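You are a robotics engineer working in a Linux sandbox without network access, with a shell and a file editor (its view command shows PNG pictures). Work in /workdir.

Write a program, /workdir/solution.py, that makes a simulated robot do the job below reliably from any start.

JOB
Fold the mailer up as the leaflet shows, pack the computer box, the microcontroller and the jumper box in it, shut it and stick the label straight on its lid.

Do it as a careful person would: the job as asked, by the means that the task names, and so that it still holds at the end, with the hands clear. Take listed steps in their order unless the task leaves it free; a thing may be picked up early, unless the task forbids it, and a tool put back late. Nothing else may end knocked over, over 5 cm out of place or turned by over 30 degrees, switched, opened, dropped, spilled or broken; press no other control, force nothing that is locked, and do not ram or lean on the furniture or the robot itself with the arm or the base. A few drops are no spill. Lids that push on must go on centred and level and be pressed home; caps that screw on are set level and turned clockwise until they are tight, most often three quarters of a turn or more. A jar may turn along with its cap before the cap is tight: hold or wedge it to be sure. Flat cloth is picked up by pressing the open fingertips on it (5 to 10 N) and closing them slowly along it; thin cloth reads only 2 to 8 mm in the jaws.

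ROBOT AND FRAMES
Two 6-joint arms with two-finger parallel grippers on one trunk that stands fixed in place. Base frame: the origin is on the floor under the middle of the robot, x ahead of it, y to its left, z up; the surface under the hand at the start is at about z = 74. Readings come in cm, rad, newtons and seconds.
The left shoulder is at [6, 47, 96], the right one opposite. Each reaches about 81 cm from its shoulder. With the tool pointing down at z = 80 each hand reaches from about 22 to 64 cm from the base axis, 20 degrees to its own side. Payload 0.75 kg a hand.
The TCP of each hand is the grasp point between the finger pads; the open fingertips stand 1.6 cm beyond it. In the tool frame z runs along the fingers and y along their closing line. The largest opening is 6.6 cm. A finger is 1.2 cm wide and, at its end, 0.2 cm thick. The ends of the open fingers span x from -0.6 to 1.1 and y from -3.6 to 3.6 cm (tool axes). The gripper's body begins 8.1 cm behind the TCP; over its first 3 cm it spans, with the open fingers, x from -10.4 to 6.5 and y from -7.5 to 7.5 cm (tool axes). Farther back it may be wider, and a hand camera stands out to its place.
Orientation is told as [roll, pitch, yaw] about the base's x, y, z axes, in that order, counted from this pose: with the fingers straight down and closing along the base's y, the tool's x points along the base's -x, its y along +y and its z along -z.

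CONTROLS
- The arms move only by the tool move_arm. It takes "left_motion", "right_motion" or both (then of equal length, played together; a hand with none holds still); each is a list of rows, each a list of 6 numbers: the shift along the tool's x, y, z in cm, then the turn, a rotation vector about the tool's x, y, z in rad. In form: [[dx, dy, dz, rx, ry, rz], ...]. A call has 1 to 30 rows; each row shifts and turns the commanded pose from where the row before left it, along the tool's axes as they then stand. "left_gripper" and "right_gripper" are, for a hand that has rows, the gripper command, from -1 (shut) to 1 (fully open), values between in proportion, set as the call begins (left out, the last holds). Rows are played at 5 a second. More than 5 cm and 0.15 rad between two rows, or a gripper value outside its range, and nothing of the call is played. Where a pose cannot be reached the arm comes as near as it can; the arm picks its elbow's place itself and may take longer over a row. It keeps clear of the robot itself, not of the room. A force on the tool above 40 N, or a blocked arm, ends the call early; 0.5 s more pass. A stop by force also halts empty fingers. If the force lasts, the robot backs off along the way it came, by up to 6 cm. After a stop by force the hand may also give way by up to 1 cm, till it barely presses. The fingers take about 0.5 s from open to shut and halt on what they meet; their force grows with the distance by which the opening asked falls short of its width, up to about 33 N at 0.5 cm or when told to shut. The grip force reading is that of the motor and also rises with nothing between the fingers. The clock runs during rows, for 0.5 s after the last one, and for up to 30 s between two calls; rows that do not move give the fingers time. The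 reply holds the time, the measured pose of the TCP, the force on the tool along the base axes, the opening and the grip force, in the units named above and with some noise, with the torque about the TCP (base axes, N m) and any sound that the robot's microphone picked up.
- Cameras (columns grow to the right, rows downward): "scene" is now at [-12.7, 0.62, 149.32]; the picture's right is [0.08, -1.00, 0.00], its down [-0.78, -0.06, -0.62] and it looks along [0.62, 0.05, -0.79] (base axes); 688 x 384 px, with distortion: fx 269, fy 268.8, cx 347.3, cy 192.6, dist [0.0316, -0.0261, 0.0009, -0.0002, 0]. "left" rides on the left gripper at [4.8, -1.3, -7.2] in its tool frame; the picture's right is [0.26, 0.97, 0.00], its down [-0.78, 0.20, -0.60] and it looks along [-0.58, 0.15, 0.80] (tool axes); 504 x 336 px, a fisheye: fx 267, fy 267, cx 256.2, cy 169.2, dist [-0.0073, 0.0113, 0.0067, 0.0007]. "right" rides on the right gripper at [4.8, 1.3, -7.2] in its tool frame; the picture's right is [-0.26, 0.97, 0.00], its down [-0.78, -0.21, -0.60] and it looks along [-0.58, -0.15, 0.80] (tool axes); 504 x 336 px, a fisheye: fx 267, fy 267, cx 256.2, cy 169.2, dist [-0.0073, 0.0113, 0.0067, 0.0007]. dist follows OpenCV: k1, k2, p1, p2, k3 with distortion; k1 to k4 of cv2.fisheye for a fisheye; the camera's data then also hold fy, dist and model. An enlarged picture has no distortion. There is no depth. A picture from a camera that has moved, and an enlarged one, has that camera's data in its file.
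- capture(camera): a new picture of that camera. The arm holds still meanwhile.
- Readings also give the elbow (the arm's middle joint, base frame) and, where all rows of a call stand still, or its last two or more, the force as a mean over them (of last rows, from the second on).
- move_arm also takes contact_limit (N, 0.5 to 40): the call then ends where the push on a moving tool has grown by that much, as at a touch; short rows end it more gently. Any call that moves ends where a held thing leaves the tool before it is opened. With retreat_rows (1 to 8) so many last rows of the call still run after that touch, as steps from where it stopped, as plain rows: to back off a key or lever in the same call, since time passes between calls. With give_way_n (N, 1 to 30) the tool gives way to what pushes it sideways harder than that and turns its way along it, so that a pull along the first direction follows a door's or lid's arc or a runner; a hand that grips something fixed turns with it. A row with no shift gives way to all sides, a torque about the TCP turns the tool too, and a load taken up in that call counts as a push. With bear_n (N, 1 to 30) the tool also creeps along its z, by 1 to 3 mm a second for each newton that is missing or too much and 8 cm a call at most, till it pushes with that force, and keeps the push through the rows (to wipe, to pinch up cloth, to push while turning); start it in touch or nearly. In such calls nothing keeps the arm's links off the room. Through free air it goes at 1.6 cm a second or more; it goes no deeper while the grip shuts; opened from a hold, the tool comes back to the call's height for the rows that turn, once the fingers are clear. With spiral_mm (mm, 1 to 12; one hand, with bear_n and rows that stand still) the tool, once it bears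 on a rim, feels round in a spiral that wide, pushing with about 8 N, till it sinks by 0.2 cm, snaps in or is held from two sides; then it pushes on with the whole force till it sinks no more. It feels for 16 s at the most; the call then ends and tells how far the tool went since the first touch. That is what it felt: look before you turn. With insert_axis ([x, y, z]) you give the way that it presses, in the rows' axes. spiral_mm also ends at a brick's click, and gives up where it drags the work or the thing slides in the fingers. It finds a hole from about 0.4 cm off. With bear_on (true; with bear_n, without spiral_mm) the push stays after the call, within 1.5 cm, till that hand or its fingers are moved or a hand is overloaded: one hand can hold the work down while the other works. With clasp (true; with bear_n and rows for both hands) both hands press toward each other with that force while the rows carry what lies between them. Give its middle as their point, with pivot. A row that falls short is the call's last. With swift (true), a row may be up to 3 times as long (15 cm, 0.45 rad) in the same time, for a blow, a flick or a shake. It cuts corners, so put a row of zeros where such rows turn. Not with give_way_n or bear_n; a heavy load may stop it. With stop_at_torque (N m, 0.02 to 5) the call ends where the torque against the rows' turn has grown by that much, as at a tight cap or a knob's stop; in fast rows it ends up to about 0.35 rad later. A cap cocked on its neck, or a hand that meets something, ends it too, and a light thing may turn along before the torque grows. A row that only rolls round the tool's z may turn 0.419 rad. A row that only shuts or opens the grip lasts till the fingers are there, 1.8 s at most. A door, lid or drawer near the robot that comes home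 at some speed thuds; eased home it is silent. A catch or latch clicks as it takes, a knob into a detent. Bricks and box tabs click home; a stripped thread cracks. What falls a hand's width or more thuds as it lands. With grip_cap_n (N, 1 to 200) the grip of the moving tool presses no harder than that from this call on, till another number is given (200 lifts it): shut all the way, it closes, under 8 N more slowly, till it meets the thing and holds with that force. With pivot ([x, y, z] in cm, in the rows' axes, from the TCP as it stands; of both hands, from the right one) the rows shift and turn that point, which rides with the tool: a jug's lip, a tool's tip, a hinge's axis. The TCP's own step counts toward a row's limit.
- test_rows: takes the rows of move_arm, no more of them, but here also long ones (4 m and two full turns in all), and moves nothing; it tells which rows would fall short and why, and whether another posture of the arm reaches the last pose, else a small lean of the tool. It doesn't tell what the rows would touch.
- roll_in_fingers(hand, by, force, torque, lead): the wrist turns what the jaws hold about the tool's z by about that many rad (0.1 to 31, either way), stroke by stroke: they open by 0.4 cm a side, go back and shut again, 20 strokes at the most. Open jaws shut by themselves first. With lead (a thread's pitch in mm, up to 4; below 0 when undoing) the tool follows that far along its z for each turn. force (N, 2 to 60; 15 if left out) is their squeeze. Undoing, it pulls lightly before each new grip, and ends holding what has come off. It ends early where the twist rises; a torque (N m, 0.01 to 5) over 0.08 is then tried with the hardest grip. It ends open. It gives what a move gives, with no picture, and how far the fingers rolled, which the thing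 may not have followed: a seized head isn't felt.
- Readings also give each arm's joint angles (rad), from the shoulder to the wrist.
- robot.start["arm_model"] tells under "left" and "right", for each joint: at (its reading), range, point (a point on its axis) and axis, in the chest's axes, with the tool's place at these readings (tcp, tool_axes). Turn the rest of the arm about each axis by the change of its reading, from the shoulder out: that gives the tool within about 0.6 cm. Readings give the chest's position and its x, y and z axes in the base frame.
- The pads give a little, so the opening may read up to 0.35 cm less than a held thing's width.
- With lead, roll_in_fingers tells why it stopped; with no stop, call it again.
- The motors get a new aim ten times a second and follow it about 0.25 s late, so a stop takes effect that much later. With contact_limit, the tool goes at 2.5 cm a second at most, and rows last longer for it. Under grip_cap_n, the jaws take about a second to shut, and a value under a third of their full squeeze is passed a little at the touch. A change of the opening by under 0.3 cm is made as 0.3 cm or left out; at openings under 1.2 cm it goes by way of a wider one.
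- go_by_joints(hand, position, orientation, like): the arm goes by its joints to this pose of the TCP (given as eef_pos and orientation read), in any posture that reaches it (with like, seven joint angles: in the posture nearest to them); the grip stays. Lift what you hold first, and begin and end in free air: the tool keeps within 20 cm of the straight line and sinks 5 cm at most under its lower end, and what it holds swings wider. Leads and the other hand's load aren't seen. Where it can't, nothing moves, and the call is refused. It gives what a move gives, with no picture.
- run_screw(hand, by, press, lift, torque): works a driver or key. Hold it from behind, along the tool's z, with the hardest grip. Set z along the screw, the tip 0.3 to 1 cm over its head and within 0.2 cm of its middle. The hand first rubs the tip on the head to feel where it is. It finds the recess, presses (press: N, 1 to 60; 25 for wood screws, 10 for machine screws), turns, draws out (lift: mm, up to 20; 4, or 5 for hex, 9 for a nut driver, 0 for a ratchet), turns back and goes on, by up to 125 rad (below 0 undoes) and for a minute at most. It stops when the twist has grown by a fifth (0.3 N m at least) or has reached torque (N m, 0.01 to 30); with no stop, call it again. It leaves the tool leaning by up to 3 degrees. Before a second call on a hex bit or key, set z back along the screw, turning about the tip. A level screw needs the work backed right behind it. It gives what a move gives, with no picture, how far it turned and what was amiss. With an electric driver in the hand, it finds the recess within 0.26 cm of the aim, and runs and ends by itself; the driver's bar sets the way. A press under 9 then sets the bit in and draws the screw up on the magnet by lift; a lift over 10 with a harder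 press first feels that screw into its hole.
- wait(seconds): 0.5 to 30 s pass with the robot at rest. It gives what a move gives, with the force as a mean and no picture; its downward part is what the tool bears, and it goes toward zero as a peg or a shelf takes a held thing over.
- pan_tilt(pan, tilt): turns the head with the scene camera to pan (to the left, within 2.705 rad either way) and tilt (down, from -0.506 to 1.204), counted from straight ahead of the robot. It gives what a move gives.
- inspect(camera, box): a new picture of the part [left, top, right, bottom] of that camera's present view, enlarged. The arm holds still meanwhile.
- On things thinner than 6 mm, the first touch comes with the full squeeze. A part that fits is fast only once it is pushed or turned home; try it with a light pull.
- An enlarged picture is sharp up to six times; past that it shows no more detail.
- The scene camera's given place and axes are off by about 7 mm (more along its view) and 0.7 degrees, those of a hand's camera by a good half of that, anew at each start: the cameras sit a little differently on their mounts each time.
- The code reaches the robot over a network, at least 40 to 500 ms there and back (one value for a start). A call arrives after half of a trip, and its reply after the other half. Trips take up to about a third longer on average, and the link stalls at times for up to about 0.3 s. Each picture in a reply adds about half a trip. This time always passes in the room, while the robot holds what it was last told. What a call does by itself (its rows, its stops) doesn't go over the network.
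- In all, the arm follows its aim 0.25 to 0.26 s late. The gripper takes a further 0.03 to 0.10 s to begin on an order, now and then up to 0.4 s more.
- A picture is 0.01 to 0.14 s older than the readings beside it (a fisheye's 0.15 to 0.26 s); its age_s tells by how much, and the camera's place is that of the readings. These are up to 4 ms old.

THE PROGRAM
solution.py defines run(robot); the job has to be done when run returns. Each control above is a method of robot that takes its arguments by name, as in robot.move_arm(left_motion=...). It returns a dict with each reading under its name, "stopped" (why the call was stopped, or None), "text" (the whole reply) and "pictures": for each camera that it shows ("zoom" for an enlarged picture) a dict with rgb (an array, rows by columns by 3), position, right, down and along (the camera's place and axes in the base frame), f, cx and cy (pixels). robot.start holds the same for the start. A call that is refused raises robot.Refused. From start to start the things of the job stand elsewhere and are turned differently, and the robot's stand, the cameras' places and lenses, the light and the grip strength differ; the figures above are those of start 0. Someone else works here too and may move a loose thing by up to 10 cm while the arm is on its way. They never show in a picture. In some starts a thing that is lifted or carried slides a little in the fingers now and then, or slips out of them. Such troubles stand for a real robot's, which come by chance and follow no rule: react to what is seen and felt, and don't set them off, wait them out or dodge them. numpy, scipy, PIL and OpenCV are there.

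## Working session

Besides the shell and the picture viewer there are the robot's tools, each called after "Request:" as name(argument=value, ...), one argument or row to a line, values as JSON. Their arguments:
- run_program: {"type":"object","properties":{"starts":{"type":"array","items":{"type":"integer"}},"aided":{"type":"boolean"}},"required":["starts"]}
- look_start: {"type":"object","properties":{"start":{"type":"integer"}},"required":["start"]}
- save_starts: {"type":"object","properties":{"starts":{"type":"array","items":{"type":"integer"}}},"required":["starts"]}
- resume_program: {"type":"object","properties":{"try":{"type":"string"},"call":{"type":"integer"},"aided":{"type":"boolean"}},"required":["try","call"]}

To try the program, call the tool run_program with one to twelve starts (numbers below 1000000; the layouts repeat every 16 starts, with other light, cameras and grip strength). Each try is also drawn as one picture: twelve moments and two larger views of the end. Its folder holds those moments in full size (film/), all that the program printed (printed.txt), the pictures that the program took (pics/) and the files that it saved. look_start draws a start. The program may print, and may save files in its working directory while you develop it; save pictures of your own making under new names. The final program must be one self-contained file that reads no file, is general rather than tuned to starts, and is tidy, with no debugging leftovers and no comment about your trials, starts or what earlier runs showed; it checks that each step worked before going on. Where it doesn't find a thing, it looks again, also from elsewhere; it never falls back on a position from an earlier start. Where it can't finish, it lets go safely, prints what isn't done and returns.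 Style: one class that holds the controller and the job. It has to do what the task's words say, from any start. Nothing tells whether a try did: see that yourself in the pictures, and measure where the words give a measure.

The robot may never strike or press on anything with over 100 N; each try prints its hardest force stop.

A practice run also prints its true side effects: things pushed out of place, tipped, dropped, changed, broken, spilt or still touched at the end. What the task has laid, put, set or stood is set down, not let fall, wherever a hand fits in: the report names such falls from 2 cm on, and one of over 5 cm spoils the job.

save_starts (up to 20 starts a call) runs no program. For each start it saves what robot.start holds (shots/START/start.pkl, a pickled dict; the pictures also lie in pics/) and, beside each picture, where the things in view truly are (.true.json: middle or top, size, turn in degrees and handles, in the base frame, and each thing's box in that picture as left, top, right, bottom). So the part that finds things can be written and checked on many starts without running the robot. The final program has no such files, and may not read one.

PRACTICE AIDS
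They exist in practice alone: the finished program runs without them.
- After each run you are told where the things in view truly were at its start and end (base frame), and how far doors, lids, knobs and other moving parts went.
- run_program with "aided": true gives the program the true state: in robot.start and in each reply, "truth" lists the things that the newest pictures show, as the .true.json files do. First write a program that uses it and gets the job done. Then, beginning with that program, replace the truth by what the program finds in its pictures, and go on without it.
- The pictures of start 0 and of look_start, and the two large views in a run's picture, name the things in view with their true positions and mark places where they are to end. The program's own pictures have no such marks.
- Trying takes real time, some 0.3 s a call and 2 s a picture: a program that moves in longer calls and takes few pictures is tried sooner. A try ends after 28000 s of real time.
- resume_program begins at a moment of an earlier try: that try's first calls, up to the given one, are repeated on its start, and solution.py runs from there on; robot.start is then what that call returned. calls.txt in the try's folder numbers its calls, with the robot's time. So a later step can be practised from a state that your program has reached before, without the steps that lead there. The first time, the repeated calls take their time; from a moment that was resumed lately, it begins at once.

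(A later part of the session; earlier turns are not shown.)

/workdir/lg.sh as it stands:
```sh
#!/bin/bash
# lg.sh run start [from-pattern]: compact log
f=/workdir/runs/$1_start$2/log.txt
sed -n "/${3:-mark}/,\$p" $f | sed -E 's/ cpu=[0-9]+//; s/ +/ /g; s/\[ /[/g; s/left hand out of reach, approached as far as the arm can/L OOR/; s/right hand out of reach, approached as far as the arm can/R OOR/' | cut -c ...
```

```bash
cd /workdir; for s in 14 10; do echo "=== $s"; ./lg.sh 078 $s 'mark.*lock_side' 190 | grep -v -E 'locate|scene' | head -75; done
```

```text
=== 14
== mark 248 lock_side (1,) t=532.6
 [253-258] right_wall 1 -1 99 M [34.1, 11.6] -8.0 {'front': 87}
 [259-264] right_wall 1 1 99 M [33.5, 11.8] -4.0 {'Llid wing': 12, 'back': 85}
 w[271] roll_side:1242 l tip -1.4 16.1 5.4 d -0.4 0.0 0.0 F -3 1 2 w3.2 | 40 15 10 | M -0.0 -0.0 -0.5
 w[273] roll_side:1243 l tip -1.5 8.1 8.0 d -0.5 0.1 -0.2 F -2 5 4 w3.2 | 90 24 12 | M -0.0 -0.0 -0.5
 w[275] roll_side:1244 l tip -1.4 7.4 7.2 d -0.5 0.0 -0.4 F -1 4 9 w3.33 | 90 55 19 | M -0.0 -0.0 -0.5
 w[277] roll_side:1245 l tip -1.5 7.4 6.3 d -0.5 0.1 -0.8 F -1 2 6 w3.3 | 90 90 18 | M -0.0 -0.0 -0.5
 w[279] roll_side:1246 l tip -1.4 7.4 5.9 d -0.4 0.0 -0.4 F -3 2 18 w3.43 | 90 98 24 | M -0.0 -0.0 -0.5
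 w[282] roll_side:1248 l tip -1.2 7.4 7.3 d -0.2 0.1 0.0 F 3 3 -4 w3.25 | 90 58 11 | M -0.0 -0.0 -0.5
 w[284] roll_glide l tip -1.2 7.1 5.3 d -0.3 0.0 0.1 F 1 1 -0 w4.86 | 90 80 13 | M -0.0 -0.1 -0.5
 w[286] roll_glide l tip -1.2 6.8 4.0 d -0.3 -0.2 0.1 F -2 3 4 w4.91 | 90 96 16 | M -0.0 -0.1 -0.5
 w[288] roll_glide l tip -1.2 6.5 3.0 d -0.3 -0.4 0.3 F -2 3 4 w4.91 | 90 99 28 | M -0.0 -0.1 -0.5
 w[290] roll_glide l tip -1.2 6.7 2.2 d -0.3 -0.4 0.3 F -2 2 4 w4.23 | 90 99 43 | M -0.0 -0.1 -0.5
 w[292] roll_glide l tip -1.2 7.4 1.9 d -0.3 -0.2 0.2 F -1 1 1 w2.96 | 90 99 58 | M -0.0 -0.1 -0.5
 w[294] roll_glide l tip -1.2 7.6 2.1 d -0.4 -0.6 0.3 F -1 1 1 w2.45 | 89 97 64 | M -0.0 -0.1 -0.5
 w[296] roll_side:1256 l tip -1.3 7.7 2.4 d -0.4 -0.7 0.4 F 1 -5 -3 w2.19 | 89 89 76 | M -0.0 -0.0 -0.5
 w[298] roll_side:1257 l tip -1.1 8.3 2.4 d -0.1 -0.1 0.4 F 1 -2 -2 w0.82 | 90 71 110 | M 0.1 -0.0 -0.5
 NOTE 299 roll_side:1259<lock_side:1597 ['heard: click, click']
 w[300] roll_side:1259 l tip -1.1 8.3 2.2 d -0.1 -0.2 0.5 F -10 5 37 w0.83 | 90 82 99 | M 0.1 -0.1 -0.5
 w[302] roll_side:1260 l tip -1.1 8.3 2.2 d -0.1 -0.2 0.2 F 1 -2 2 w0.83 | 90 83 98 | M 0.2 -0.1 -0.5
 w[304] roll_side:1264 l tip -1.1 8.5 2.1 d -0.1 0.0 0.1 F 1 -2 -2 w2.53 | 90 83 97 | M 0.2 -0.1 -0.5
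 w[306] roll_side:1265 l tip -1.1 8.7 8.5 d -0.1 0.2 -0.0 F -1 1 -3 w2.53 | 90 83 97 | M 0.2 -0.1 -0.5
 [268-306] roll_side 1 -> 1.00 M [33.7, 11.7] -4.0 {'Lback ear': 90, 'Lwall top': 83, 'Linner': 97, 'Louter': 90, 'Lfront ear': 90}
 [307-310] seat_side 1 
== mark 314 turn_ears_in (-1,) t=639.8
 [321-326] draw_ear -1 M [33.7, 11.7] -3.0 {'Rback ear': 52, 'Lwall top': 93, 'Linner': 86, 'back': 88}
 [327-333] fold_ear -1 1 M [33.8, 11.9] -3.0 {'Rback ear': 89}
 [334-340] fold_ear -1 -1 M [33.8, 11.9] -3.0 {'Rfront ear': 96, 'front': 89}
== mark 348 stand_side (-1,) t=733.0
 [353-364] raise_side -1 M [34.0, 12.7] -1.0 {'Rinner': 23, 'Rwall top': 3}
== mark 370 lock_side (-1,) t=784.3
 w[378] roll_side:1242 r tip -1.2 -16.2 5.0 d -0.2 -0.1 -0.3 F -2 -3 2 w3.2 | 42 3 23 | M -0.1 -0.0 -0.2
 w[380] roll_side:1243 r tip -1.3 -8.3 7.6 d -0.3 -0.2 -0.6 F -5 -11 5 w3.18 | 91 14 32 | M -0.1 0.1 -0.2
 w[382] roll_side:1244 r tip -1.3 -7.6 6.5 d -0.3 -0.2 -1.1 F 1 -2 8 w3.28 | 90 77 37 | M -0.1 0.1 -0.2
 w[384] roll_side:1245 r tip -1.3 -7.5 6.0 d -0.3 -0.2 -1.1 F -1 -2 12 w3.33 | 88 95 30 | M -0.1 0.1 -0.2
 w[386] roll_side:1246 r tip -1.3 -7.3 5.8 d -0.3 0.1 -0.5 F -2 -1 20 w3.49 | 89 99 31 | M -0.1 0.1 -0.2
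 w[389] roll_side:1248 r tip -1.6 -7.5 7.2 d -0.6 -0.1 -0.1 F 1 -0 -4 w3.21 | 88 61 24 | M -0.1 0.1 -0.2
 w[391] roll_glide r tip -0.8 -7.0 5.1 d 0.0 0.0 0.1 F 2 -1 -2 w4.78 | 90 73 26 | M -0.1 0.2 0.8
 w[393] roll_glide r tip -1.2 -6.8 3.4 d -0.4 0.1 -0.4 F -1 -5 4 w5.12 | 87 89 33 | M -0.1 0.2 0.8
 w[395] roll_glide r tip -1.1 -6.8 2.4 d -0.3 0.1 -0.3 F -2 -6 3 w4.83 | 88 98 37 | M -0.1 0.2 0.8
 w[397] roll_glide r tip -1.3 -6.8 1.8 d -0.4 0.3 -0.0 F -2 -6 4 w4.33 | 89 98 47 | M -0.1 0.2 0.8
 w[399] roll_glide r tip -1.2 -7.2 2.0 d -0.3 0.4 0.2 F -1 -6 2 w3.03 | 89 98 58 | M -0.1 0.2 0.8
 w[401] roll_glide r tip -1.5 -7.6 2.1 d -0.6 0.6 0.2 F -2 -4 1 w2.47 | 89 97 64 | M -0.2 0.1 -0.2
 w[403] roll_side:1256 r tip -1.7 -7.9 2.2 d -0.7 0.6 0.2 F 3 11 -6 w2.09 | 89 84 83 | M -0.3 -0.0 -0.2
 w[405] roll_side:1257 r tip -1.5 -8.4 2.3 d -0.5 0.2 0.3 F -1 1 -2 w0.83 | 90 70 110 | M -0.2 0.2 -0.2
 NOTE 406 roll_side:1259<lock_side:1597 ['heard: click, click']
 w[407] roll_side:1259 r tip -1.5 -8.2 2.1 d -0.5 0.3 0.4 F -5 -4 35 w0.85 | 90 81 100 | M -0.2 0.2 -0.2
 w[409] roll_side:1260 r tip -1.4 -8.3 2.2 d -0.4 0.2 0.2 F 2 9 -3 w0.85 | 90 81 100 | M -0.2 0.2 -0.2
 w[411] roll_side:1264 r tip -1.4 -8.4 2.1 d -0.4 0.1 0.1 F 2 6 -3 w2.55 | 90 81 98 | M -0.2 0.2 -0.2
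 w[413] roll_side:1265 r tip -1.4 -8.2 8.5 d -0.3 0.3 0.0 F -1 0 -2 w2.55 | 90 81 98 | M -0.2 0.2 -0.2
 [375-413] roll_side -1 -> 1.00 M [33.9, 12.9] -1.0 {'Rinner': 98, 'Rwall top': 81, 'Router': 90, 'Rfront ear': 90}
 [414-417] seat_side -1 
 NOTE 418 travel:513<park:530 ["R OOR: row 16 (row 16: the arm can't take that pose from this posture; short by 0.9 cm and 0.07 rad)"]
== mark 422 pack ('computer box',) t=866.9
 [424-431] tow_mailer 
 [440] computer box hand [50.6 33.7 -5.2] err [0.3 -0.1 -1.2]
 NOTE 444 travel:513<carry:1330 ['stopped in row 4 (left hand): the held thing left the tool; the commanded pose is now the measured one']
setback: the computer box is not in the hand
 at check:1318 < carry:1331 < _f:1794 < pack:1608
 setback M [26.6, -8.8] -4.0 {}
 BAD place
 BAD place
 NOTE 458 travel:513<tow_mailer:1045 ["L OOR: row 18 (row 18: the arm would meet the robot's body; short by 0.6 cm and 0.0 rad)"]
 NOTE 461 tow_mailer:1046<settle:1062 ["L OOR: row 4 (row 4: the arm would meet the robot's body; short by 0.8 cm and 0.0 rad)"]
 NOTE 462 tow_mailer:1047<settle:1062 ["L OOR: row 1 (row 1: the arm would meet the robot's body; short by 2.1 cm and 0.017 rad)"]
 [457-465] tow_mailer 
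 [468] packed computer box False (array([12. , 25.5, 0.8]), 4, 0)
 [473] computer box hand [47.7 29.4 -2.4] err [0.2 -0.1 -0.4]
 [471-482] carry computer box [33.5 7.6 74.3 -6. ] 6 
 [485] packed computer box True (array([0.8, 2.6, 1.1]), 0, 0)
== mark 485 pack ('microcontroller',) t=998.4
 BAD thing [23.9, -19.2, 74.8] 174.0 0
 [492] microcontroller hand [23.6 -19.1 -6.9] err [-0.3 0.1 -0.9]
 [489-502] carry microcontroller [33. 1.7 74.3 -6.1] -6 
 [507] packed microcontroller True (array([1. , -3.8, 1.1]), 2, 0)
=== 10
== mark 214 lock_side (1,) t=429.4
 [219-223] right_wall 1 -1 99 M [34.2, 9.0] -7.0 {'front': 88}
 [224-228] right_wall 1 1 99 M [33.7, 9.1] -3.0 {'back': 86, 'Llid wing': 2}
 w[234] roll_side:1242 l tip -1.2 16.1 5.4 d -0.3 -0.0 0.1 F -3 1 3 w3.2 | 38 9 29 | M 0.0 0.0 -0.3
 w[236] roll_side:1243 l tip -1.4 7.9 8.1 d -0.4 -0.2 -0.1 F -3 3 4 w3.2 | 90 11 31 | M 0.0 0.0 -0.3
 w[238] roll_side:1244 l tip -1.3 7.2 7.2 d -0.4 -0.2 -0.4 F -1 2 9 w3.35 | 90 25 64 | M 0.0 0.0 -0.3
 w[240] roll_side:1245 l tip -1.4 7.3 6.4 d -0.4 0.0 -0.7 F -1 3 10 w3.33 | 90 31 89 | M 0.0 0.0 -0.3
 w[242] roll_side:1246 l tip -1.3 7.3 5.7 d -0.3 -0.1 -0.6 F -1 0 16 w3.57 | 88 83 63 | M 0.0 0.0 -0.3
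 w[245] roll_side:1248 l tip -1.2 7.3 7.3 d -0.1 -0.1 0.0 F 2 0 -4 w3.27 | 89 49 46 | M 0.0 0.0 -0.3
 w[247] roll_glide l tip -1.0 7.0 5.2 d -0.1 -0.2 0.0 F 3 -1 -4 w4.79 | 89 53 48 | M 0.0 0.0 -0.3
 w[249] roll_glide l tip -1.0 6.8 3.8 d -0.1 -0.1 -0.1 F -1 4 3 w4.83 | 88 65 58 | M 0.0 0.0 -0.3
 w[251] roll_glide l tip -1.1 6.6 2.7 d -0.3 -0.3 -0.1 F -1 3 4 w5.13 | 85 66 68 | M 0.0 0.0 -0.3
 w[253] roll_glide l tip -1.1 6.8 1.8 d -0.2 -0.4 0.0 F -1 3 3 w4.38 | 87 74 73 | M 0.0 0.0 -0.3
 w[255] roll_glide l tip -1.0 7.3 1.7 d -0.2 -0.3 -0.0 F -2 2 1 w2.98 | 88 76 82 | M 0.0 0.0 -0.3
 w[257] roll_glide l tip -0.9 7.7 2.0 d -0.1 -0.5 0.1 F -1 1 -1 w1.9 | 89 79 90 | M 0.0 0.0 -0.3
 w[259] roll_side:1256 l tip -1.1 8.2 2.1 d -0.1 -0.3 0.1 F 1 -2 -6 w0.87 | 90 70 110 | M 0.0 0.0 -0.3
 w[261] roll_side:1257 l tip -1.1 8.2 2.1 d -0.1 -0.3 0.1 F 1 -3 -4 w0.83 | 90 70 110 | M 0.0 0.0 -0.3
 w[263] roll_side:1259 l tip -1.0 8.3 1.9 d -0.1 -0.2 0.2 F -4 3 29 w0.83 | 90 74 106 | M 0.0 0.0 -0.3
 w[265] roll_side:1260 l tip -1.2 8.2 1.9 d -0.2 -0.2 -0.1 F 2 -6 -4 w0.83 | 90 74 106 | M -0.1 0.0 -0.3
 w[267] roll_side:1263 l tip -1.1 8.6 1.9 d -0.0 0.1 -0.1 F 2 -4 -4 w1.55 | 90 74 105 | M -0.1 0.0 -0.3
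 w[269] roll_side:1256 l tip -1.2 8.3 2.0 d -0.2 -0.2 -0.0 F -1 -3 -0 w0.86 | 90 74 106 | M -0.1 0.1 0.7
 w[271] roll_side:1257 l tip -1.2 8.3 2.0 d -0.2 -0.1 0.0 F 1 -4 -0 w0.86 | 90 74 106 | M -0.1 0.1 0.7
 NOTE 272 roll_side:1259<lock_side:1597 ['heard: click, click']
 w[273] roll_side:1259 l tip -1.2 8.3 1.8 d -0.2 -0.2 0.1 F -4 4 29 w0.84 | 90 81 99 | M -0.1 0.1 0.7
 w[275] roll_side:1260 l tip -1.3 8.4 1.8 d -0.3 -0.1 -0.2 F 3 -6 0 w0.84 | 90 81 99 | M -0.2 0.1 0.7
 w[277] roll_side:1264 l tip -1.2 8.5 1.9 d -0.2 -0.0 -0.0 F 1 -3 -4 w2.54 | 90 80 99 | M -0.2 0.1 0.7
 w[279] roll_side:1265 l tip -1.0 8.4 8.4 d -0.0 -0.1 -0.1 F -1 0 -3 w2.54 | 90 80 99 | M -0.2 0.1 0.7
 [231-279] roll_side 1 -> 1.00 M [33.5, 9.2] -2.0 {'Linner': 99, 'Lwall top': 80, 'Louter': 90, 'Lback ear': 90, 'Lfront ear': 90}
 [280-283] seat_side 1 
== mark 286 turn_ears_in (-1,) t=525.8
 [288-294] tow_mailer 
 [300-305] draw_ear -1 M [33.5, 8.7] -6.0 {'Rback ear': 54, 'Linner': 86, 'Lwall top': 93, 'back': 90}
 [306-311] fold_ear -1 1 M [33.6, 8.7] -5.0 {'Rback ear': 86}
 [312-318] fold_ear -1 -1 M [33.6, 8.7] -5.0 {'front': 91, 'Rfront ear': 95}
== mark 324 stand_side (-1,) t=626.2
 [329-338] raise_side -1 M [33.8, 8.9] -4.0 {'Rwall top': 7, 'Rinner': 23}
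== mark 344 lock_side (-1,) t=671.4
 w[352] roll_side:1242 r tip -0.9 -16.1 5.2 d 0.0 -0.1 -0.1 F -3 -2 3 w3.19 | 40 7 23 | M -0.0 -0.0 -0.2
 w[354] roll_side:1243 r tip -0.9 -8.3 7.9 d 0.1 -0.2 -0.3 F -3 -6 4 w3.18 | 90 13 28 | M -0.0 -0.0 -0.2
 w[356] roll_side:1244 r tip -1.0 -7.6 6.5 d 0.0 -0.2 -1.1 F -0 -3 7 w3.3 | 90 71 42 | M -0.0 -0.0 -0.2
 w[358] roll_side:1245 r tip -0.9 -7.6 5.9 d 0.0 -0.3 -1.1 F -0 -3 11 w3.36 | 90 98 27 | M -0.0 -0.0 -0.2
 w[360] roll_side:1246 r tip -0.9 -7.4 5.7 d 0.1 -0.0 -0.6 F -2 -6 20 w3.55 | 90 100 32 | M -0.0 -0.0 -0.2
 w[363] roll_side:1248 r tip -1.1 -7.5 7.3 d -0.1 -0.1 -0.0 F 3 1 -3 w3.18 | 90 59 23 | M -0.0 0.1 -0.2
 w[365] roll_glide r tip -0.4 -7.4 4.6 d 0.4 -0.3 -0.5 F 2 -2 0 w4.83 | 90 74 27 | M -0.0 0.1 -0.2
 w[367] roll_glide r tip -0.9 -7.1 3.4 d -0.0 -0.1 -0.4 F -2 -5 4 w4.87 | 89 88 34 | M -0.0 0.1 -0.2
 w[369] roll_glide r tip -0.8 -6.9 2.5 d 0.1 0.1 -0.2 F -2 -6 4 w4.83 | 89 97 36 | M -0.0 0.1 -0.2
 w[371] roll_glide r tip -0.7 -7.1 1.8 d 0.1 0.1 -0.0 F -2 -6 4 w4.23 | 89 98 47 | M -0.0 0.1 -0.2
 NOTE 372 glide:362<roll_side:1254 ['stopped in row 3 (right hand): the held thing left the tool; the commanded pose is now the measured one']
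 w[374] roll_glide r tip -0.6 -7.5 2.2 d 0.2 0.0 0.4 F 3 6 -7 w2.93 | 89 98 59 | M -0.0 0.1 -0.2
 w[376] roll_glide r tip -0.5 -7.7 2.7 d 0.3 0.4 0.9 F -1 -5 -2 w2.42 | 89 97 65 | M 0.1 0.1 -0.2
 w[378] roll_side:1256 r tip -0.7 -7.8 3.0 d 0.3 0.6 1.0 F 3 7 -7 w2.23 | 89 90 73 | M -0.0 -0.0 -0.2
 w[380] roll_side:1257 r tip -0.8 -7.9 3.1 d 0.3 0.5 1.1 F 2 5 -4 w1.99 | 89 85 81 | M 0.1 -0.0 -0.2
 w[382] roll_side:1260 r tip -0.7 -7.9 3.2 d 0.3 0.6 1.2 F 3 5 -4 w1.96 | 89 85 82 | M 0.1 -0.0 -0.2
 w[384] roll_side:1263 r tip -0.8 -8.0 3.2 d 0.3 0.5 1.2 F 2 5 -4 w2.72 | 89 84 70 | M 0.1 -0.2 -0.2
 w[386] roll_side:1256 r tip -0.6 -8.2 3.2 d 0.4 0.2 1.2 F 2 4 -4 w1.93 | 90 88 76 | M 0.1 -0.2 0.8
 w[388] roll_side:1257 r tip -0.6 -8.3 3.3 d 0.4 0.2 1.3 F 1 -1 -3 w1.78 | 90 84 81 | M 0.2 -0.2 0.8
 w[390] roll_side:1260 r tip -0.6 -8.3 3.3 d 0.4 0.2 1.3 F 0 -2 -2 w1.77 | 90 83 82 | M 0.2 -0.2 0.8
 w[392] roll_side:1263 r tip -0.7 -8.1 3.3 d 0.3 0.4 1.3 F 2 3 0 w2.52 | 88 83 73 | M 0.1 -0.2 0.8
 w[394] roll_side:1256 r tip -0.7 -8.3 3.3 d 0.3 0.1 1.3 F -0 -0 0 w1.84 | 90 86 78 | M 0.2 -0.2 0.8
 w[396] roll_side:1257 r tip -0.6 -8.3 3.4 d 0.4 0.1 1.4 F -0 -3 -0 w1.7 | 90 82 84 | M 0.2 -0.2 0.8
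 w[398] roll_side:1260 r tip -0.6 -8.3 3.4 d 0.4 0.1 1.4 F -1 -4 1 w1.68 | 90 81 85 | M 0.2 -0.2 0.8
 w[400] roll_side:1263 r tip -0.7 -8.1 3.4 d 0.3 0.4 1.4 F 0 1 0 w2.44 | 88 81 76 | M 0.2 -0.2 0.8
 w[402] roll_side:1264 r tip -0.7 -8.1 3.4 d 0.3 0.4 1.4 F 0 1 -2 w2.44 | 88 81 76 | M 0.2 -0.2 0.8
 w[404] roll_side:1265 r tip -0.8 -8.1 9.7 d 0.2 0.3 1.2 F -1 -1 -3 w2.37 | ? 59 48 | M 0.1 -0.2 0.8
 [349-404] roll_side -1 -> 0.00 M [33.9, 8.7] -3.0 {'Rwall top': 59, 'Rinner': 48, 'Rfront ear': 89}
setback: the tabs of a side did not click into their slots
 at lock_side:1598 < persist:1507
 setback M [33.9, 8.7] -3.0 {}
 w[425] roll_side:1242 r tip -1.3 -16.1 5.1 d -0.3 0.0 -0.2 F -2 -3 3 w3.17 | 52 59 48 | M 0.0 0.0 -0.8
 w[427] roll_side:1243 r tip -1.4 -8.0 7.6 d -0.4 0.1 -0.6 F -3 -5 3 w3.18 | 83 58 48 | M 0.0 0.0 -0.8
 w[429] roll_side:1244 r tip -1.5 -7.6 6.0 d -0.5 -0.2 -1.6 F -2 -5 7 w3.33 | 86 80 53 | M 0.0 0.0 -0.8
 w[431] roll_side:1245 r tip -1.6 -7.4 5.7 d -0.6 -0.1 -1.4 F -2 -6 12 w3.5 | 88 90 56 | M 0.0 0.0 -0.8
 w[433] roll_side:1246 r tip -1.5 -7.4 5.6 d -0.5 0.1 -0.7 F -6 -11 27 w3.62 | 89 98 52 | M 0.0 0.0 -0.8
 w[436] roll_side:1248 r tip -1.4 -7.4 6.8 d -0.4 0.0 -0.5 F 1 -1 -5 w3.21 | 90 59 48 | M 0.0 0.0 -0.8
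 w[438] roll_glide r tip -0.8 -7.3 4.4 d 0.0 -0.2 -0.7 F 2 -2 -5 w4.65 | 90 61 50 | M 0.0 0.0 -0.8
```

```bash
cd /workdir; for s in 7 15 8; do echo "=== $s"; ./lg.sh 078 $s 'mark.*lock_side' 150 | grep -E 'w\[|NOTE|roll_side|setback' | sed -E 's/roll_side://; s/\| M.*//' | head -22; done
```

```text
=== 7
 w[233] 1242 l tip -1.1 15.9 5.4 d -0.1 -0.2 0.0 F -2 1 2 w3.19 | 40 2 36 
 w[235] 1243 l tip -1.0 8.0 8.0 d -0.0 -0.1 -0.2 F -3 5 4 w3.19 | 90 6 45 
 w[237] 1244 l tip -1.0 7.4 6.9 d 0.0 0.0 -0.7 F -3 5 8 w3.29 | 90 17 84 
 w[239] 1245 l tip -0.9 7.4 6.3 d 0.0 0.1 -0.8 F -2 4 11 w3.36 | 90 17 104 
 w[241] 1246 l tip -0.8 7.3 5.9 d 0.1 -0.1 -0.4 F -5 5 22 w3.62 | 90 17 118 
 w[244] 1248 l tip -0.8 7.4 7.2 d 0.2 -0.0 -0.1 F 1 3 -4 w3.31 | 90 8 82 
 w[246] roll_glide l tip -0.4 7.0 5.2 d 0.4 -0.1 0.0 F 5 -0 0 w4.85 | 90 9 92 
 w[248] roll_glide l tip -0.8 6.8 3.9 d 0.1 -0.1 -0.0 F -1 1 3 w5.14 | 90 12 110 
 w[250] roll_glide l tip -0.7 6.7 2.7 d 0.1 -0.3 0.0 F -2 5 3 w4.94 | 89 13 120 
 w[252] roll_glide l tip -0.7 6.9 1.8 d 0.1 -0.3 0.0 F -2 4 3 w4.25 | 89 13 130 
 w[254] roll_glide l tip -0.6 7.4 1.6 d 0.2 -0.3 -0.1 F 1 2 0 w3.07 | 90 20 135 
 w[256] roll_glide l tip -0.7 7.8 1.8 d 0.1 -0.4 -0.1 F -2 1 -0 w2.23 | 90 37 130 
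 w[258] 1256 l tip -0.8 8.2 1.9 d 0.2 -0.3 -0.1 F 1 -3 -4 w1.32 | 90 51 124 
 w[260] 1257 l tip -0.8 8.5 1.9 d 0.2 -0.1 -0.1 F 2 -4 -4 w0.82 | 90 58 121 
 w[262] 1259 l tip -0.9 8.5 1.5 d 0.1 -0.0 -0.2 F -5 2 27 w0.82 | 90 60 119 
 w[264] 1260 l tip -1.0 8.6 1.5 d -0.0 0.1 -0.5 F 3 -3 -8 w0.82 | 90 60 119 
 w[266] 1263 l tip -1.0 8.4 1.6 d -0.0 -0.1 -0.4 F 0 -1 -2 w1.54 | 90 55 120 
 w[268] 1256 l tip -1.0 8.5 1.7 d 0.0 0.0 -0.3 F -0 -3 -2 w0.84 | 90 59 120 
 w[270] 1257 l tip -1.0 8.6 1.7 d 0.0 0.0 -0.3 F 1 -4 -1 w0.84 | 90 60 120 
 w[272] 1259 l tip -1.0 8.6 1.3 d 0.1 0.1 -0.4 F -4 2 23 w0.82 | 90 60 119 
 w[274] 1260 l tip -1.0 8.6 1.5 d 0.0 0.0 -0.5 F 2 -4 -2 w0.82 | 90 60 119 
 w[276] 1263 l tip -1.0 8.5 1.5 d 0.0 0.0 -0.5 F -1 -1 -1 w1.54 | 90 56 120 
=== 15
 w[232] 1242 l tip -1.3 16.1 5.3 d -0.3 0.0 -0.1 F -3 1 3 w3.2 | 38 5 33 
 w[234] 1243 l tip -1.3 8.0 8.1 d -0.3 -0.1 -0.1 F -2 3 3 w3.2 | 89 7 38 
 w[236] 1244 l tip -1.3 7.2 7.2 d -0.3 -0.1 -0.5 F -1 1 8 w3.3 | 90 16 76 
 w[238] 1245 l tip -1.3 7.3 6.5 d -0.3 0.1 -0.6 F -2 1 12 w3.33 | 90 17 103 
 w[240] 1246 l tip -1.3 7.3 5.9 d -0.3 -0.0 -0.5 F -3 2 20 w3.54 | 87 17 119 
 w[243] 1248 l tip -1.3 7.4 7.3 d -0.3 0.0 -0.0 F 0 1 -3 w3.26 | 89 7 79 
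 w[245] roll_glide l tip -0.8 7.0 5.3 d 0.0 -0.1 0.1 F 5 -2 -3 w4.76 | 90 9 90 
 w[247] roll_glide l tip -1.1 6.8 3.8 d -0.3 -0.2 -0.1 F -2 3 4 w5.07 | 87 11 111 
 w[249] roll_glide l tip -1.1 6.6 2.7 d -0.3 -0.3 0.0 F -2 2 3 w5.0 | 86 13 120 
 w[251] roll_glide l tip -1.0 6.7 1.9 d -0.1 -0.4 0.1 F -1 3 2 w4.25 | 88 13 130 
 w[253] roll_glide l tip -1.0 7.1 1.9 d -0.2 -0.4 0.2 F -3 3 1 w3.2 | 90 17 137 
 w[255] roll_glide l tip -1.1 7.6 1.9 d -0.3 -0.5 0.1 F -1 1 -2 w2.14 | 90 35 130 
 w[257] 1256 l tip -1.1 8.0 2.1 d -0.2 -0.4 0.1 F 1 -7 -6 w1.26 | 90 51 124 
 w[259] 1257 l tip -1.2 8.2 2.0 d -0.2 -0.2 0.0 F 1 -6 -6 w0.82 | 90 58 121 
 w[261] 1259 l tip -1.2 8.3 1.9 d -0.2 -0.2 0.2 F -7 1 28 w0.82 | 90 60 120 
 w[263] 1260 l tip -1.2 8.2 1.9 d -0.2 -0.2 -0.1 F 2 -6 -6 w0.82 | 90 60 119 
 w[265] 1263 l tip -1.3 8.2 1.8 d -0.3 -0.2 -0.2 F -0 1 -1 w1.53 | 90 55 120 
 w[267] 1256 l tip -1.2 8.3 1.9 d -0.2 -0.1 -0.1 F 1 -7 -2 w0.85 | 90 59 120 
 w[269] 1257 l tip -1.3 8.3 1.9 d -0.3 -0.1 -0.1 F 0 -4 -2 w0.85 | 90 60 120 
 w[271] 1259 l tip -1.3 8.3 1.7 d -0.3 -0.2 -0.0 F -4 2 25 w0.85 | 90 60 119 
 w[273] 1260 l tip -1.3 8.3 1.8 d -0.3 -0.2 -0.2 F 1 -6 -1 w0.85 | 90 61 119 
 w[275] 1263 l tip -1.3 8.2 1.8 d -0.3 -0.3 -0.2 F 0 -1 -0 w1.56 | 90 55 119 
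=== 8
 w[249] 1242 l tip -1.2 16.2 5.2 d -0.2 0.2 -0.1 F -3 2 3 w3.21 | 40 3 35 
 w[251] 1243 l tip -1.3 8.2 8.1 d -0.2 0.2 -0.1 F -2 3 4 w3.22 | 88 4 38 
 w[253] 1244 l tip -1.2 7.6 6.9 d -0.2 0.2 -0.7 F -1 2 9 w3.3 | 88 15 88 
 w[255] 1245 l tip -1.3 7.5 6.4 d -0.3 0.2 -0.6 F -2 1 12 w3.39 | 90 15 106 
 w[257] 1246 l tip -1.2 7.3 5.9 d -0.2 -0.0 -0.4 F -2 2 18 w3.56 | 87 17 119 
 w[260] 1248 l tip -1.3 7.5 7.2 d -0.3 0.1 -0.1 F 1 0 -3 w3.15 | 87 8 88 
 w[262] roll_glide l tip -0.9 7.0 5.3 d -0.1 -0.1 0.2 F 4 -2 -4 w4.77 | 90 9 92 
 w[264] roll_glide l tip -1.2 7.0 3.8 d -0.3 0.0 -0.1 F -2 4 4 w5.08 | 85 12 113 
 w[266] roll_glide l tip -1.0 6.6 2.7 d -0.2 -0.3 0.0 F 1 -0 4 w4.9 | 86 12 122 
 w[268] roll_glide l tip -1.1 6.8 1.8 d -0.3 -0.3 0.0 F -2 2 1 w4.16 | 89 13 131 
 NOTE 269 glide:362<1254 ['stopped in row 3 (left hand): the held thing left the tool; the commanded pose is now the measured one']
 w[271] roll_glide l tip -0.9 7.3 1.8 d -0.1 -0.2 0.1 F -0 -1 -1 w3.05 | 90 20 135 
 w[273] roll_glide l tip -0.8 7.5 2.6 d -0.1 -0.7 0.7 F -1 3 -1 w2.28 | 90 31 132 
 w[275] 1256 l tip -0.9 7.9 2.8 d 0.0 -0.6 0.8 F 1 -7 -7 w1.48 | 90 46 126 
 w[277] 1257 l tip -0.9 8.2 2.6 d 0.0 -0.3 0.6 F 0 -3 -7 w0.85 | 90 58 122 
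 w[279] 1259 l tip -1.1 8.4 1.8 d -0.1 -0.1 0.1 F -5 5 22 w0.83 | 90 60 120 
 w[281] 1260 l tip -1.1 8.4 2.2 d -0.2 -0.0 0.2 F 0 -4 -7 w0.83 | 90 60 120 
 w[283] 1263 l tip -1.0 8.2 2.7 d -0.0 -0.3 0.7 F 0 -3 -3 w1.55 | 90 50 122 
 w[285] 1256 l tip -0.8 8.3 2.8 d 0.1 -0.2 0.8 F 2 -3 -0 w0.95 | 90 56 122 
 w[287] 1257 l tip -0.8 8.4 2.7 d 0.2 -0.1 0.7 F 2 -3 1 w0.83 | 90 59 120 
 w[289] 1259 l tip -0.8 8.3 2.1 d 0.2 -0.2 0.4 F -4 3 25 w0.81 | 90 60 119 
 w[291] 1260 l tip -0.8 8.5 2.3 d 0.2 -0.1 0.3 F 2 -6 -0 w0.83 | 90 60 120 
```

```bash
cd /workdir; for s in 0 1 12; do echo "=== $s"; ./lg.sh 078 $s 'mark.*lock_side (-1' 150 | grep -E 'w\[|NOTE|roll_side|setback' | sed -E 's/roll_side://; s/\| M.*//' | head -22; done; for s in 13 5; do echo "=== $s"; ./lg.sh 078 $s 'mark' 170 | grep -v 'w\[' | tail -22; done
```

```text
=== 0
 w[337] 1242 r tip -1.0 -16.1 5.4 d -0.0 0.0 0.0 F -2 -2 3 w3.2 | 38 3 36 
 w[339] 1243 r tip -1.2 -8.1 8.1 d -0.2 -0.0 -0.1 F -3 -4 4 w3.2 | 90 4 38 
 w[341] 1244 r tip -1.2 -7.5 7.0 d -0.2 -0.1 -0.6 F -1 -4 8 w3.27 | 90 16 88 
 w[343] 1245 r tip -1.2 -7.3 6.5 d -0.2 -0.0 -0.6 F -1 -2 12 w3.33 | 90 16 105 
 w[345] 1246 r tip -1.2 -7.3 6.1 d -0.2 0.1 -0.2 F -4 -5 23 w3.56 | 90 16 120 
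 w[348] 1248 r tip -1.1 -7.3 7.4 d -0.0 0.2 0.1 F 2 -1 -3 w3.27 | 90 7 78 
 w[350] roll_glide r tip -0.9 -7.0 5.2 d 0.0 0.1 0.0 F 1 -1 -2 w4.79 | 90 8 94 
 w[352] roll_glide r tip -1.0 -6.9 3.7 d -0.1 0.1 -0.2 F -1 -3 4 w5.12 | 88 10 110 
 w[354] roll_glide r tip -1.0 -6.8 2.6 d -0.1 0.2 -0.2 F -0 -3 2 w5.12 | 86 12 123 
 w[356] roll_glide r tip -1.0 -6.9 1.8 d -0.1 0.3 -0.1 F -2 -4 2 w4.22 | 89 12 131 
 w[358] roll_glide r tip -0.9 -7.2 1.8 d -0.0 0.3 0.0 F 2 -1 0 w3.14 | 90 15 139 
 w[360] roll_glide r tip -1.1 -7.5 2.0 d -0.2 0.7 0.2 F -1 -0 -2 w2.61 | 90 24 135 
 w[362] 1256 r tip -1.2 -7.8 2.1 d -0.2 0.6 0.1 F 2 7 -6 w1.95 | 90 36 130 
 w[364] 1257 r tip -1.1 -8.3 2.1 d -0.1 0.2 0.1 F 1 4 -5 w0.82 | 90 58 122 
 w[366] 1259 r tip -1.1 -8.3 2.0 d -0.1 0.2 0.3 F -5 -8 33 w0.79 | 90 59 121 
 w[368] 1260 r tip -1.1 -8.4 2.0 d -0.1 0.1 0.0 F 2 6 -6 w0.82 | 90 59 120 
 w[370] 1263 r tip -1.1 -8.3 2.1 d -0.1 0.2 0.1 F 2 5 -4 w1.55 | 90 54 122 
 w[372] 1256 r tip -1.2 -8.3 2.1 d -0.2 0.2 0.1 F 1 5 0 w0.82 | 90 58 121 
 w[374] 1257 r tip -1.2 -8.3 2.1 d -0.2 0.2 0.1 F 2 6 0 w0.82 | 90 59 121 
 w[376] 1259 r tip -1.1 -8.4 2.1 d -0.1 0.1 0.4 F -7 -5 34 w0.82 | 90 60 120 
 w[378] 1260 r tip -1.2 -8.3 2.1 d -0.2 0.2 0.1 F 1 4 0 w0.82 | 90 60 119 
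 w[380] 1263 r tip -1.2 -8.4 2.1 d -0.2 0.1 0.1 F 0 4 -3 w1.55 | 90 56 120 
=== 1
 w[353] 1242 r tip -1.2 -16.1 5.2 d -0.2 -0.0 -0.1 F -3 -1 2 w3.19 | 38 4 37 
 w[355] 1243 r tip -1.2 -8.2 8.0 d -0.2 -0.0 -0.2 F -3 -4 4 w3.19 | 90 6 40 
 w[357] 1244 r tip -1.2 -7.6 6.9 d -0.2 -0.2 -0.7 F -2 -4 9 w3.28 | 90 22 81 
 w[359] 1245 r tip -1.3 -7.3 6.4 d -0.3 -0.0 -0.6 F -2 -2 12 w3.34 | 90 25 96 
 w[361] 1246 r tip -1.3 -7.4 5.7 d -0.3 -0.0 -0.6 F -4 -7 22 w3.58 | 87 72 72 
 w[364] 1248 r tip -1.2 -7.4 7.3 d -0.2 0.0 -0.0 F 0 -1 -5 w3.22 | 90 42 51 
 w[366] roll_glide r tip -1.1 -7.1 5.1 d -0.2 0.1 -0.1 F 0 -1 -1 w4.8 | 90 47 57 
 w[368] roll_glide r tip -0.9 -7.0 3.7 d -0.1 0.0 -0.2 F -1 -4 3 w4.85 | 87 56 70 
 w[370] roll_glide r tip -1.1 -6.8 2.7 d -0.2 0.1 -0.0 F -2 -5 2 w4.85 | 85 59 77 
 w[372] roll_glide r tip -1.1 -6.9 1.8 d -0.2 0.3 -0.0 F -3 -4 3 w4.2 | 87 63 84 
 w[374] roll_glide r tip -0.9 -7.4 1.8 d -0.1 0.2 0.1 F -2 -5 4 w2.86 | 88 66 94 
 NOTE 375 glide:362<1254 ['stopped in row 3 (right hand): the held thing left the tool; the commanded pose is now the measured one']
 w[377] roll_glide r tip -0.8 -8.0 2.0 d 0.1 0.1 0.2 F 0 2 -3 w1.68 | 89 70 102 
 w[379] 1256 r tip -0.7 -8.2 2.7 d 0.4 0.3 0.7 F 4 5 -5 w0.87 | 90 69 111 
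 w[381] 1257 r tip -0.7 -8.3 2.6 d 0.3 0.2 0.6 F 1 3 -6 w0.86 | 90 69 111 
 w[383] 1259 r tip -0.8 -8.4 2.1 d 0.1 0.1 0.4 F -4 -6 25 w0.85 | 90 70 110 
 w[385] 1260 r tip -0.9 -8.6 2.4 d 0.1 -0.1 0.4 F 3 5 -6 w0.85 | 90 69 111 
 w[387] 1263 r tip -1.0 -8.5 2.6 d 0.0 0.0 0.6 F 0 0 1 w1.59 | 90 65 107 
 w[389] 1256 r tip -0.6 -8.5 2.7 d 0.3 -0.1 0.7 F 3 3 -1 w0.87 | 90 67 113 
 w[391] 1257 r tip -0.7 -8.6 2.7 d 0.3 -0.1 0.7 F 1 2 0 w0.87 | 90 66 113 
 w[393] 1259 r tip -0.8 -8.6 2.1 d 0.2 -0.1 0.4 F -5 -8 26 w0.82 | 90 68 112 
 w[395] 1260 r tip -0.8 -8.6 2.3 d 0.2 -0.1 0.3 F 2 2 -1 w0.82 | 90 67 113 
=== 12
 w[344] 1242 r tip -1.1 -16.4 5.0 d -0.1 -0.3 -0.3 F -2 -3 2 w3.2 | 38 3 36 
 w[346] 1243 r tip -1.0 -8.2 7.9 d 0.0 -0.1 -0.3 F -2 -4 4 w3.21 | 90 5 40 
 w[348] 1244 r tip -0.9 -7.7 7.1 d 0.0 -0.3 -0.5 F -0 -3 10 w3.3 | 90 19 87 
 w[350] 1245 r tip -0.9 -7.6 6.7 d 0.1 -0.3 -0.3 F -1 -2 12 w3.36 | 90 23 97 
 w[352] 1246 r tip -0.9 -7.4 6.0 d 0.1 0.0 -0.3 F -2 -2 21 w3.57 | 86 63 78 
 w[355] 1248 r tip -1.0 -7.5 7.2 d -0.0 -0.1 -0.1 F 2 0 -4 w3.12 | 87 41 58 
 w[357] roll_glide r tip -0.7 -7.2 5.1 d 0.1 -0.1 -0.0 F 0 -2 -3 w4.78 | 86 44 62 
 w[359] roll_glide r tip -0.8 -7.1 3.6 d 0.1 -0.1 -0.4 F -1 -4 3 w5.11 | 82 52 75 
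 w[361] roll_glide r tip -0.8 -7.0 2.5 d 0.1 0.0 -0.2 F -2 -4 4 w5.11 | 85 53 85 
 w[363] roll_glide r tip -0.9 -7.0 1.7 d -0.0 0.2 -0.1 F -1 -4 2 w4.28 | 87 57 91 
 w[365] roll_glide r tip -0.9 -7.5 1.7 d -0.0 0.1 -0.0 F -1 -3 3 w3.24 | 88 58 100 
 w[367] roll_glide r tip -0.8 -8.0 2.0 d 0.1 0.1 0.1 F -1 -2 3 w1.98 | 90 60 111 
 w[369] 1256 r tip -0.9 -8.3 2.1 d 0.1 0.2 0.1 F 1 5 0 w0.83 | 90 62 118 
 w[371] 1257 r tip -0.9 -8.4 2.0 d 0.1 0.1 0.0 F 1 2 -0 w0.83 | 90 62 118 
 w[373] 1259 r tip -0.9 -8.3 2.1 d 0.1 0.2 0.4 F -4 -4 35 w0.82 | 90 62 118 
 w[375] 1260 r tip -1.0 -8.3 2.0 d 0.1 0.1 -0.0 F 3 9 -1 w0.83 | 90 62 118 
 w[377] 1263 r tip -1.0 -8.4 2.1 d 0.0 0.1 0.1 F 2 6 -4 w1.55 | 90 61 116 
 w[379] 1256 r tip -1.0 -8.3 2.1 d 0.0 0.2 0.1 F 3 7 -1 w0.84 | 90 61 119 
 w[381] 1257 r tip -1.0 -8.4 2.1 d 0.0 0.1 0.1 F 3 10 -0 w0.84 | 90 61 119 
 w[383] 1259 r tip -1.0 -8.4 2.1 d 0.0 0.1 0.4 F -5 -6 34 w0.84 | 90 61 118 
 w[385] 1260 r tip -1.0 -8.3 2.0 d -0.0 0.2 0.0 F 3 7 -0 w0.84 | 90 61 118 
 w[387] 1263 r tip -1.0 -8.4 2.1 d -0.0 0.1 0.1 F 2 6 -3 w1.56 | 90 60 117 
=== 13
 [287-292] fold_ear -1 1 M [34.2, 8.1] -5.0 {'Rback ear': 91}
 [293-299] fold_ear -1 -1 M [34.1, 8.2] -6.0 {'front': 89, 'Rfront ear': 97}
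 [305] locate [34.4 8.4 -6.1] err [0.3 0.2 -0.1] share 0.76 winL:0/10
== mark 305 stand_side (-1,) t=705.4
 [306] locate [34.4 8.4 -6.1] err [0.3 0.2 -0.1] share 0.77 winL:0/10 innR:1/0
 [310-319] raise_side -1 M [34.3, 8.8] -5.0 {'Rinner': 30, 'Rwall top': 8}
 [326] locate [34.6 9.1 -4.9] err [0.4 0.2 0.1] share 0.78 winL:0/10 innR:34/30
== mark 326 lock_side (-1,) t=757.0
 [327] locate [34.6 9.1 -4.9] err [0.4 0.2 0.1] share 0.80 winL:0/10
 NOTE 354 glide:362<roll_side:1254 ['stopped in row 3 (right hand): the held thing left the tool; the commanded pose is now the measured one']
 NOTE 355 glide:362<roll_side:1254 ['stopped in row 1 (right hand): the held thing left the tool; the commanded pose is now the measured one']
 [331-393] roll_side -1 -> 0.00 M [34.3, 9.1] -4.0 {'Rinner': 96, 'Rwall top': 84, 'Router': 90}
setback: the tabs of a side did not click into their slots
 at lock_side:1598 < persist:1507
 setback M [34.3, 9.1] -4.0 {}
 [406] locate [34.8 9.3 -5.1] err [0.4 0.2 -0.1] share 0.61 winL:0/10
 [410-470] roll_side -1 -> 0.00 M [34.4, 9.4] -5.0 {'Rinner': 91, 'Rwall top': 89}
setback: the tabs of a side did not click into their slots
 at lock_side:1598 < persist:1507 < persist:1786 < run:1658
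 setback M [34.4, 9.4] -5.0 {}
Not done: locking the side on the right; packing the computer box; packing the microcontroller; packing the jumper box; folding the left wing; folding the right wing; shu
== mark 481 end t=1002.5
=== 5
 [291-294] seat_side 1 
== mark 297 turn_ears_in (-1,) t=530.6
 [299] locate [34. 8.8 -5.8] err [0.2 -0. -0.8] share 0.70 winL:0/13
 [304-309] draw_ear -1 M [33.8, 8.8] -5.0 {'Rback ear': 54, 'back': 91, 'Linner': 86, 'Lwall top': 93}
 [310-315] fold_ear -1 1 M [34.0, 9.0] -4.0 {'Rback ear': 89, 'front': 88}
 [316-322] fold_ear -1 -1 M [33.9, 9.0] -4.0 {'Rfront ear': 96}
 [328] locate [34.2 8.9 -4.8] err [0.3 -0.1 -0.8] share 0.73 winL:0/13
== mark 328 stand_side (-1,) t=611.7
 [329] locate [34.2 8.9 -4.6] err [0.3 -0.1 -0.6] share 0.71 winL:0/13
 [333-342] raise_side -1 M [34.0, 9.2] -4.0 {'Rlid wing': -13}
 [349] locate [34.2 9.2 -3.9] err [0.3 -0.1 0.1] share 0.71 winL:0/13
setback: a side panel did not come up
 at stand_side:1585 < persist:1507
 setback M [33.9, 9.3] -4.0 {}
 [355] locate [34.2 9.2 -4. ] err [0.3 -0.1 0. ] share 0.72 winL:0/13
 [359-370] raise_side -1 M [34.2, 9.7] -2.0 {}
 [376] locate [34.4 9.6 -2.4] err [0.2 -0.1 -0.4] share 0.71 winL:0/13
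setback: a side panel did not come up
 at stand_side:1585 < persist:1507 < persist:1786 < run:1658
 setback M [34.2, 9.7] -2.0 {}
Not done: raising the side on the right; locking the side on the right; packing the computer box; packing the microcontroller; packing the jumper box; folding the left wi
== mark 381 end t=713.8
```

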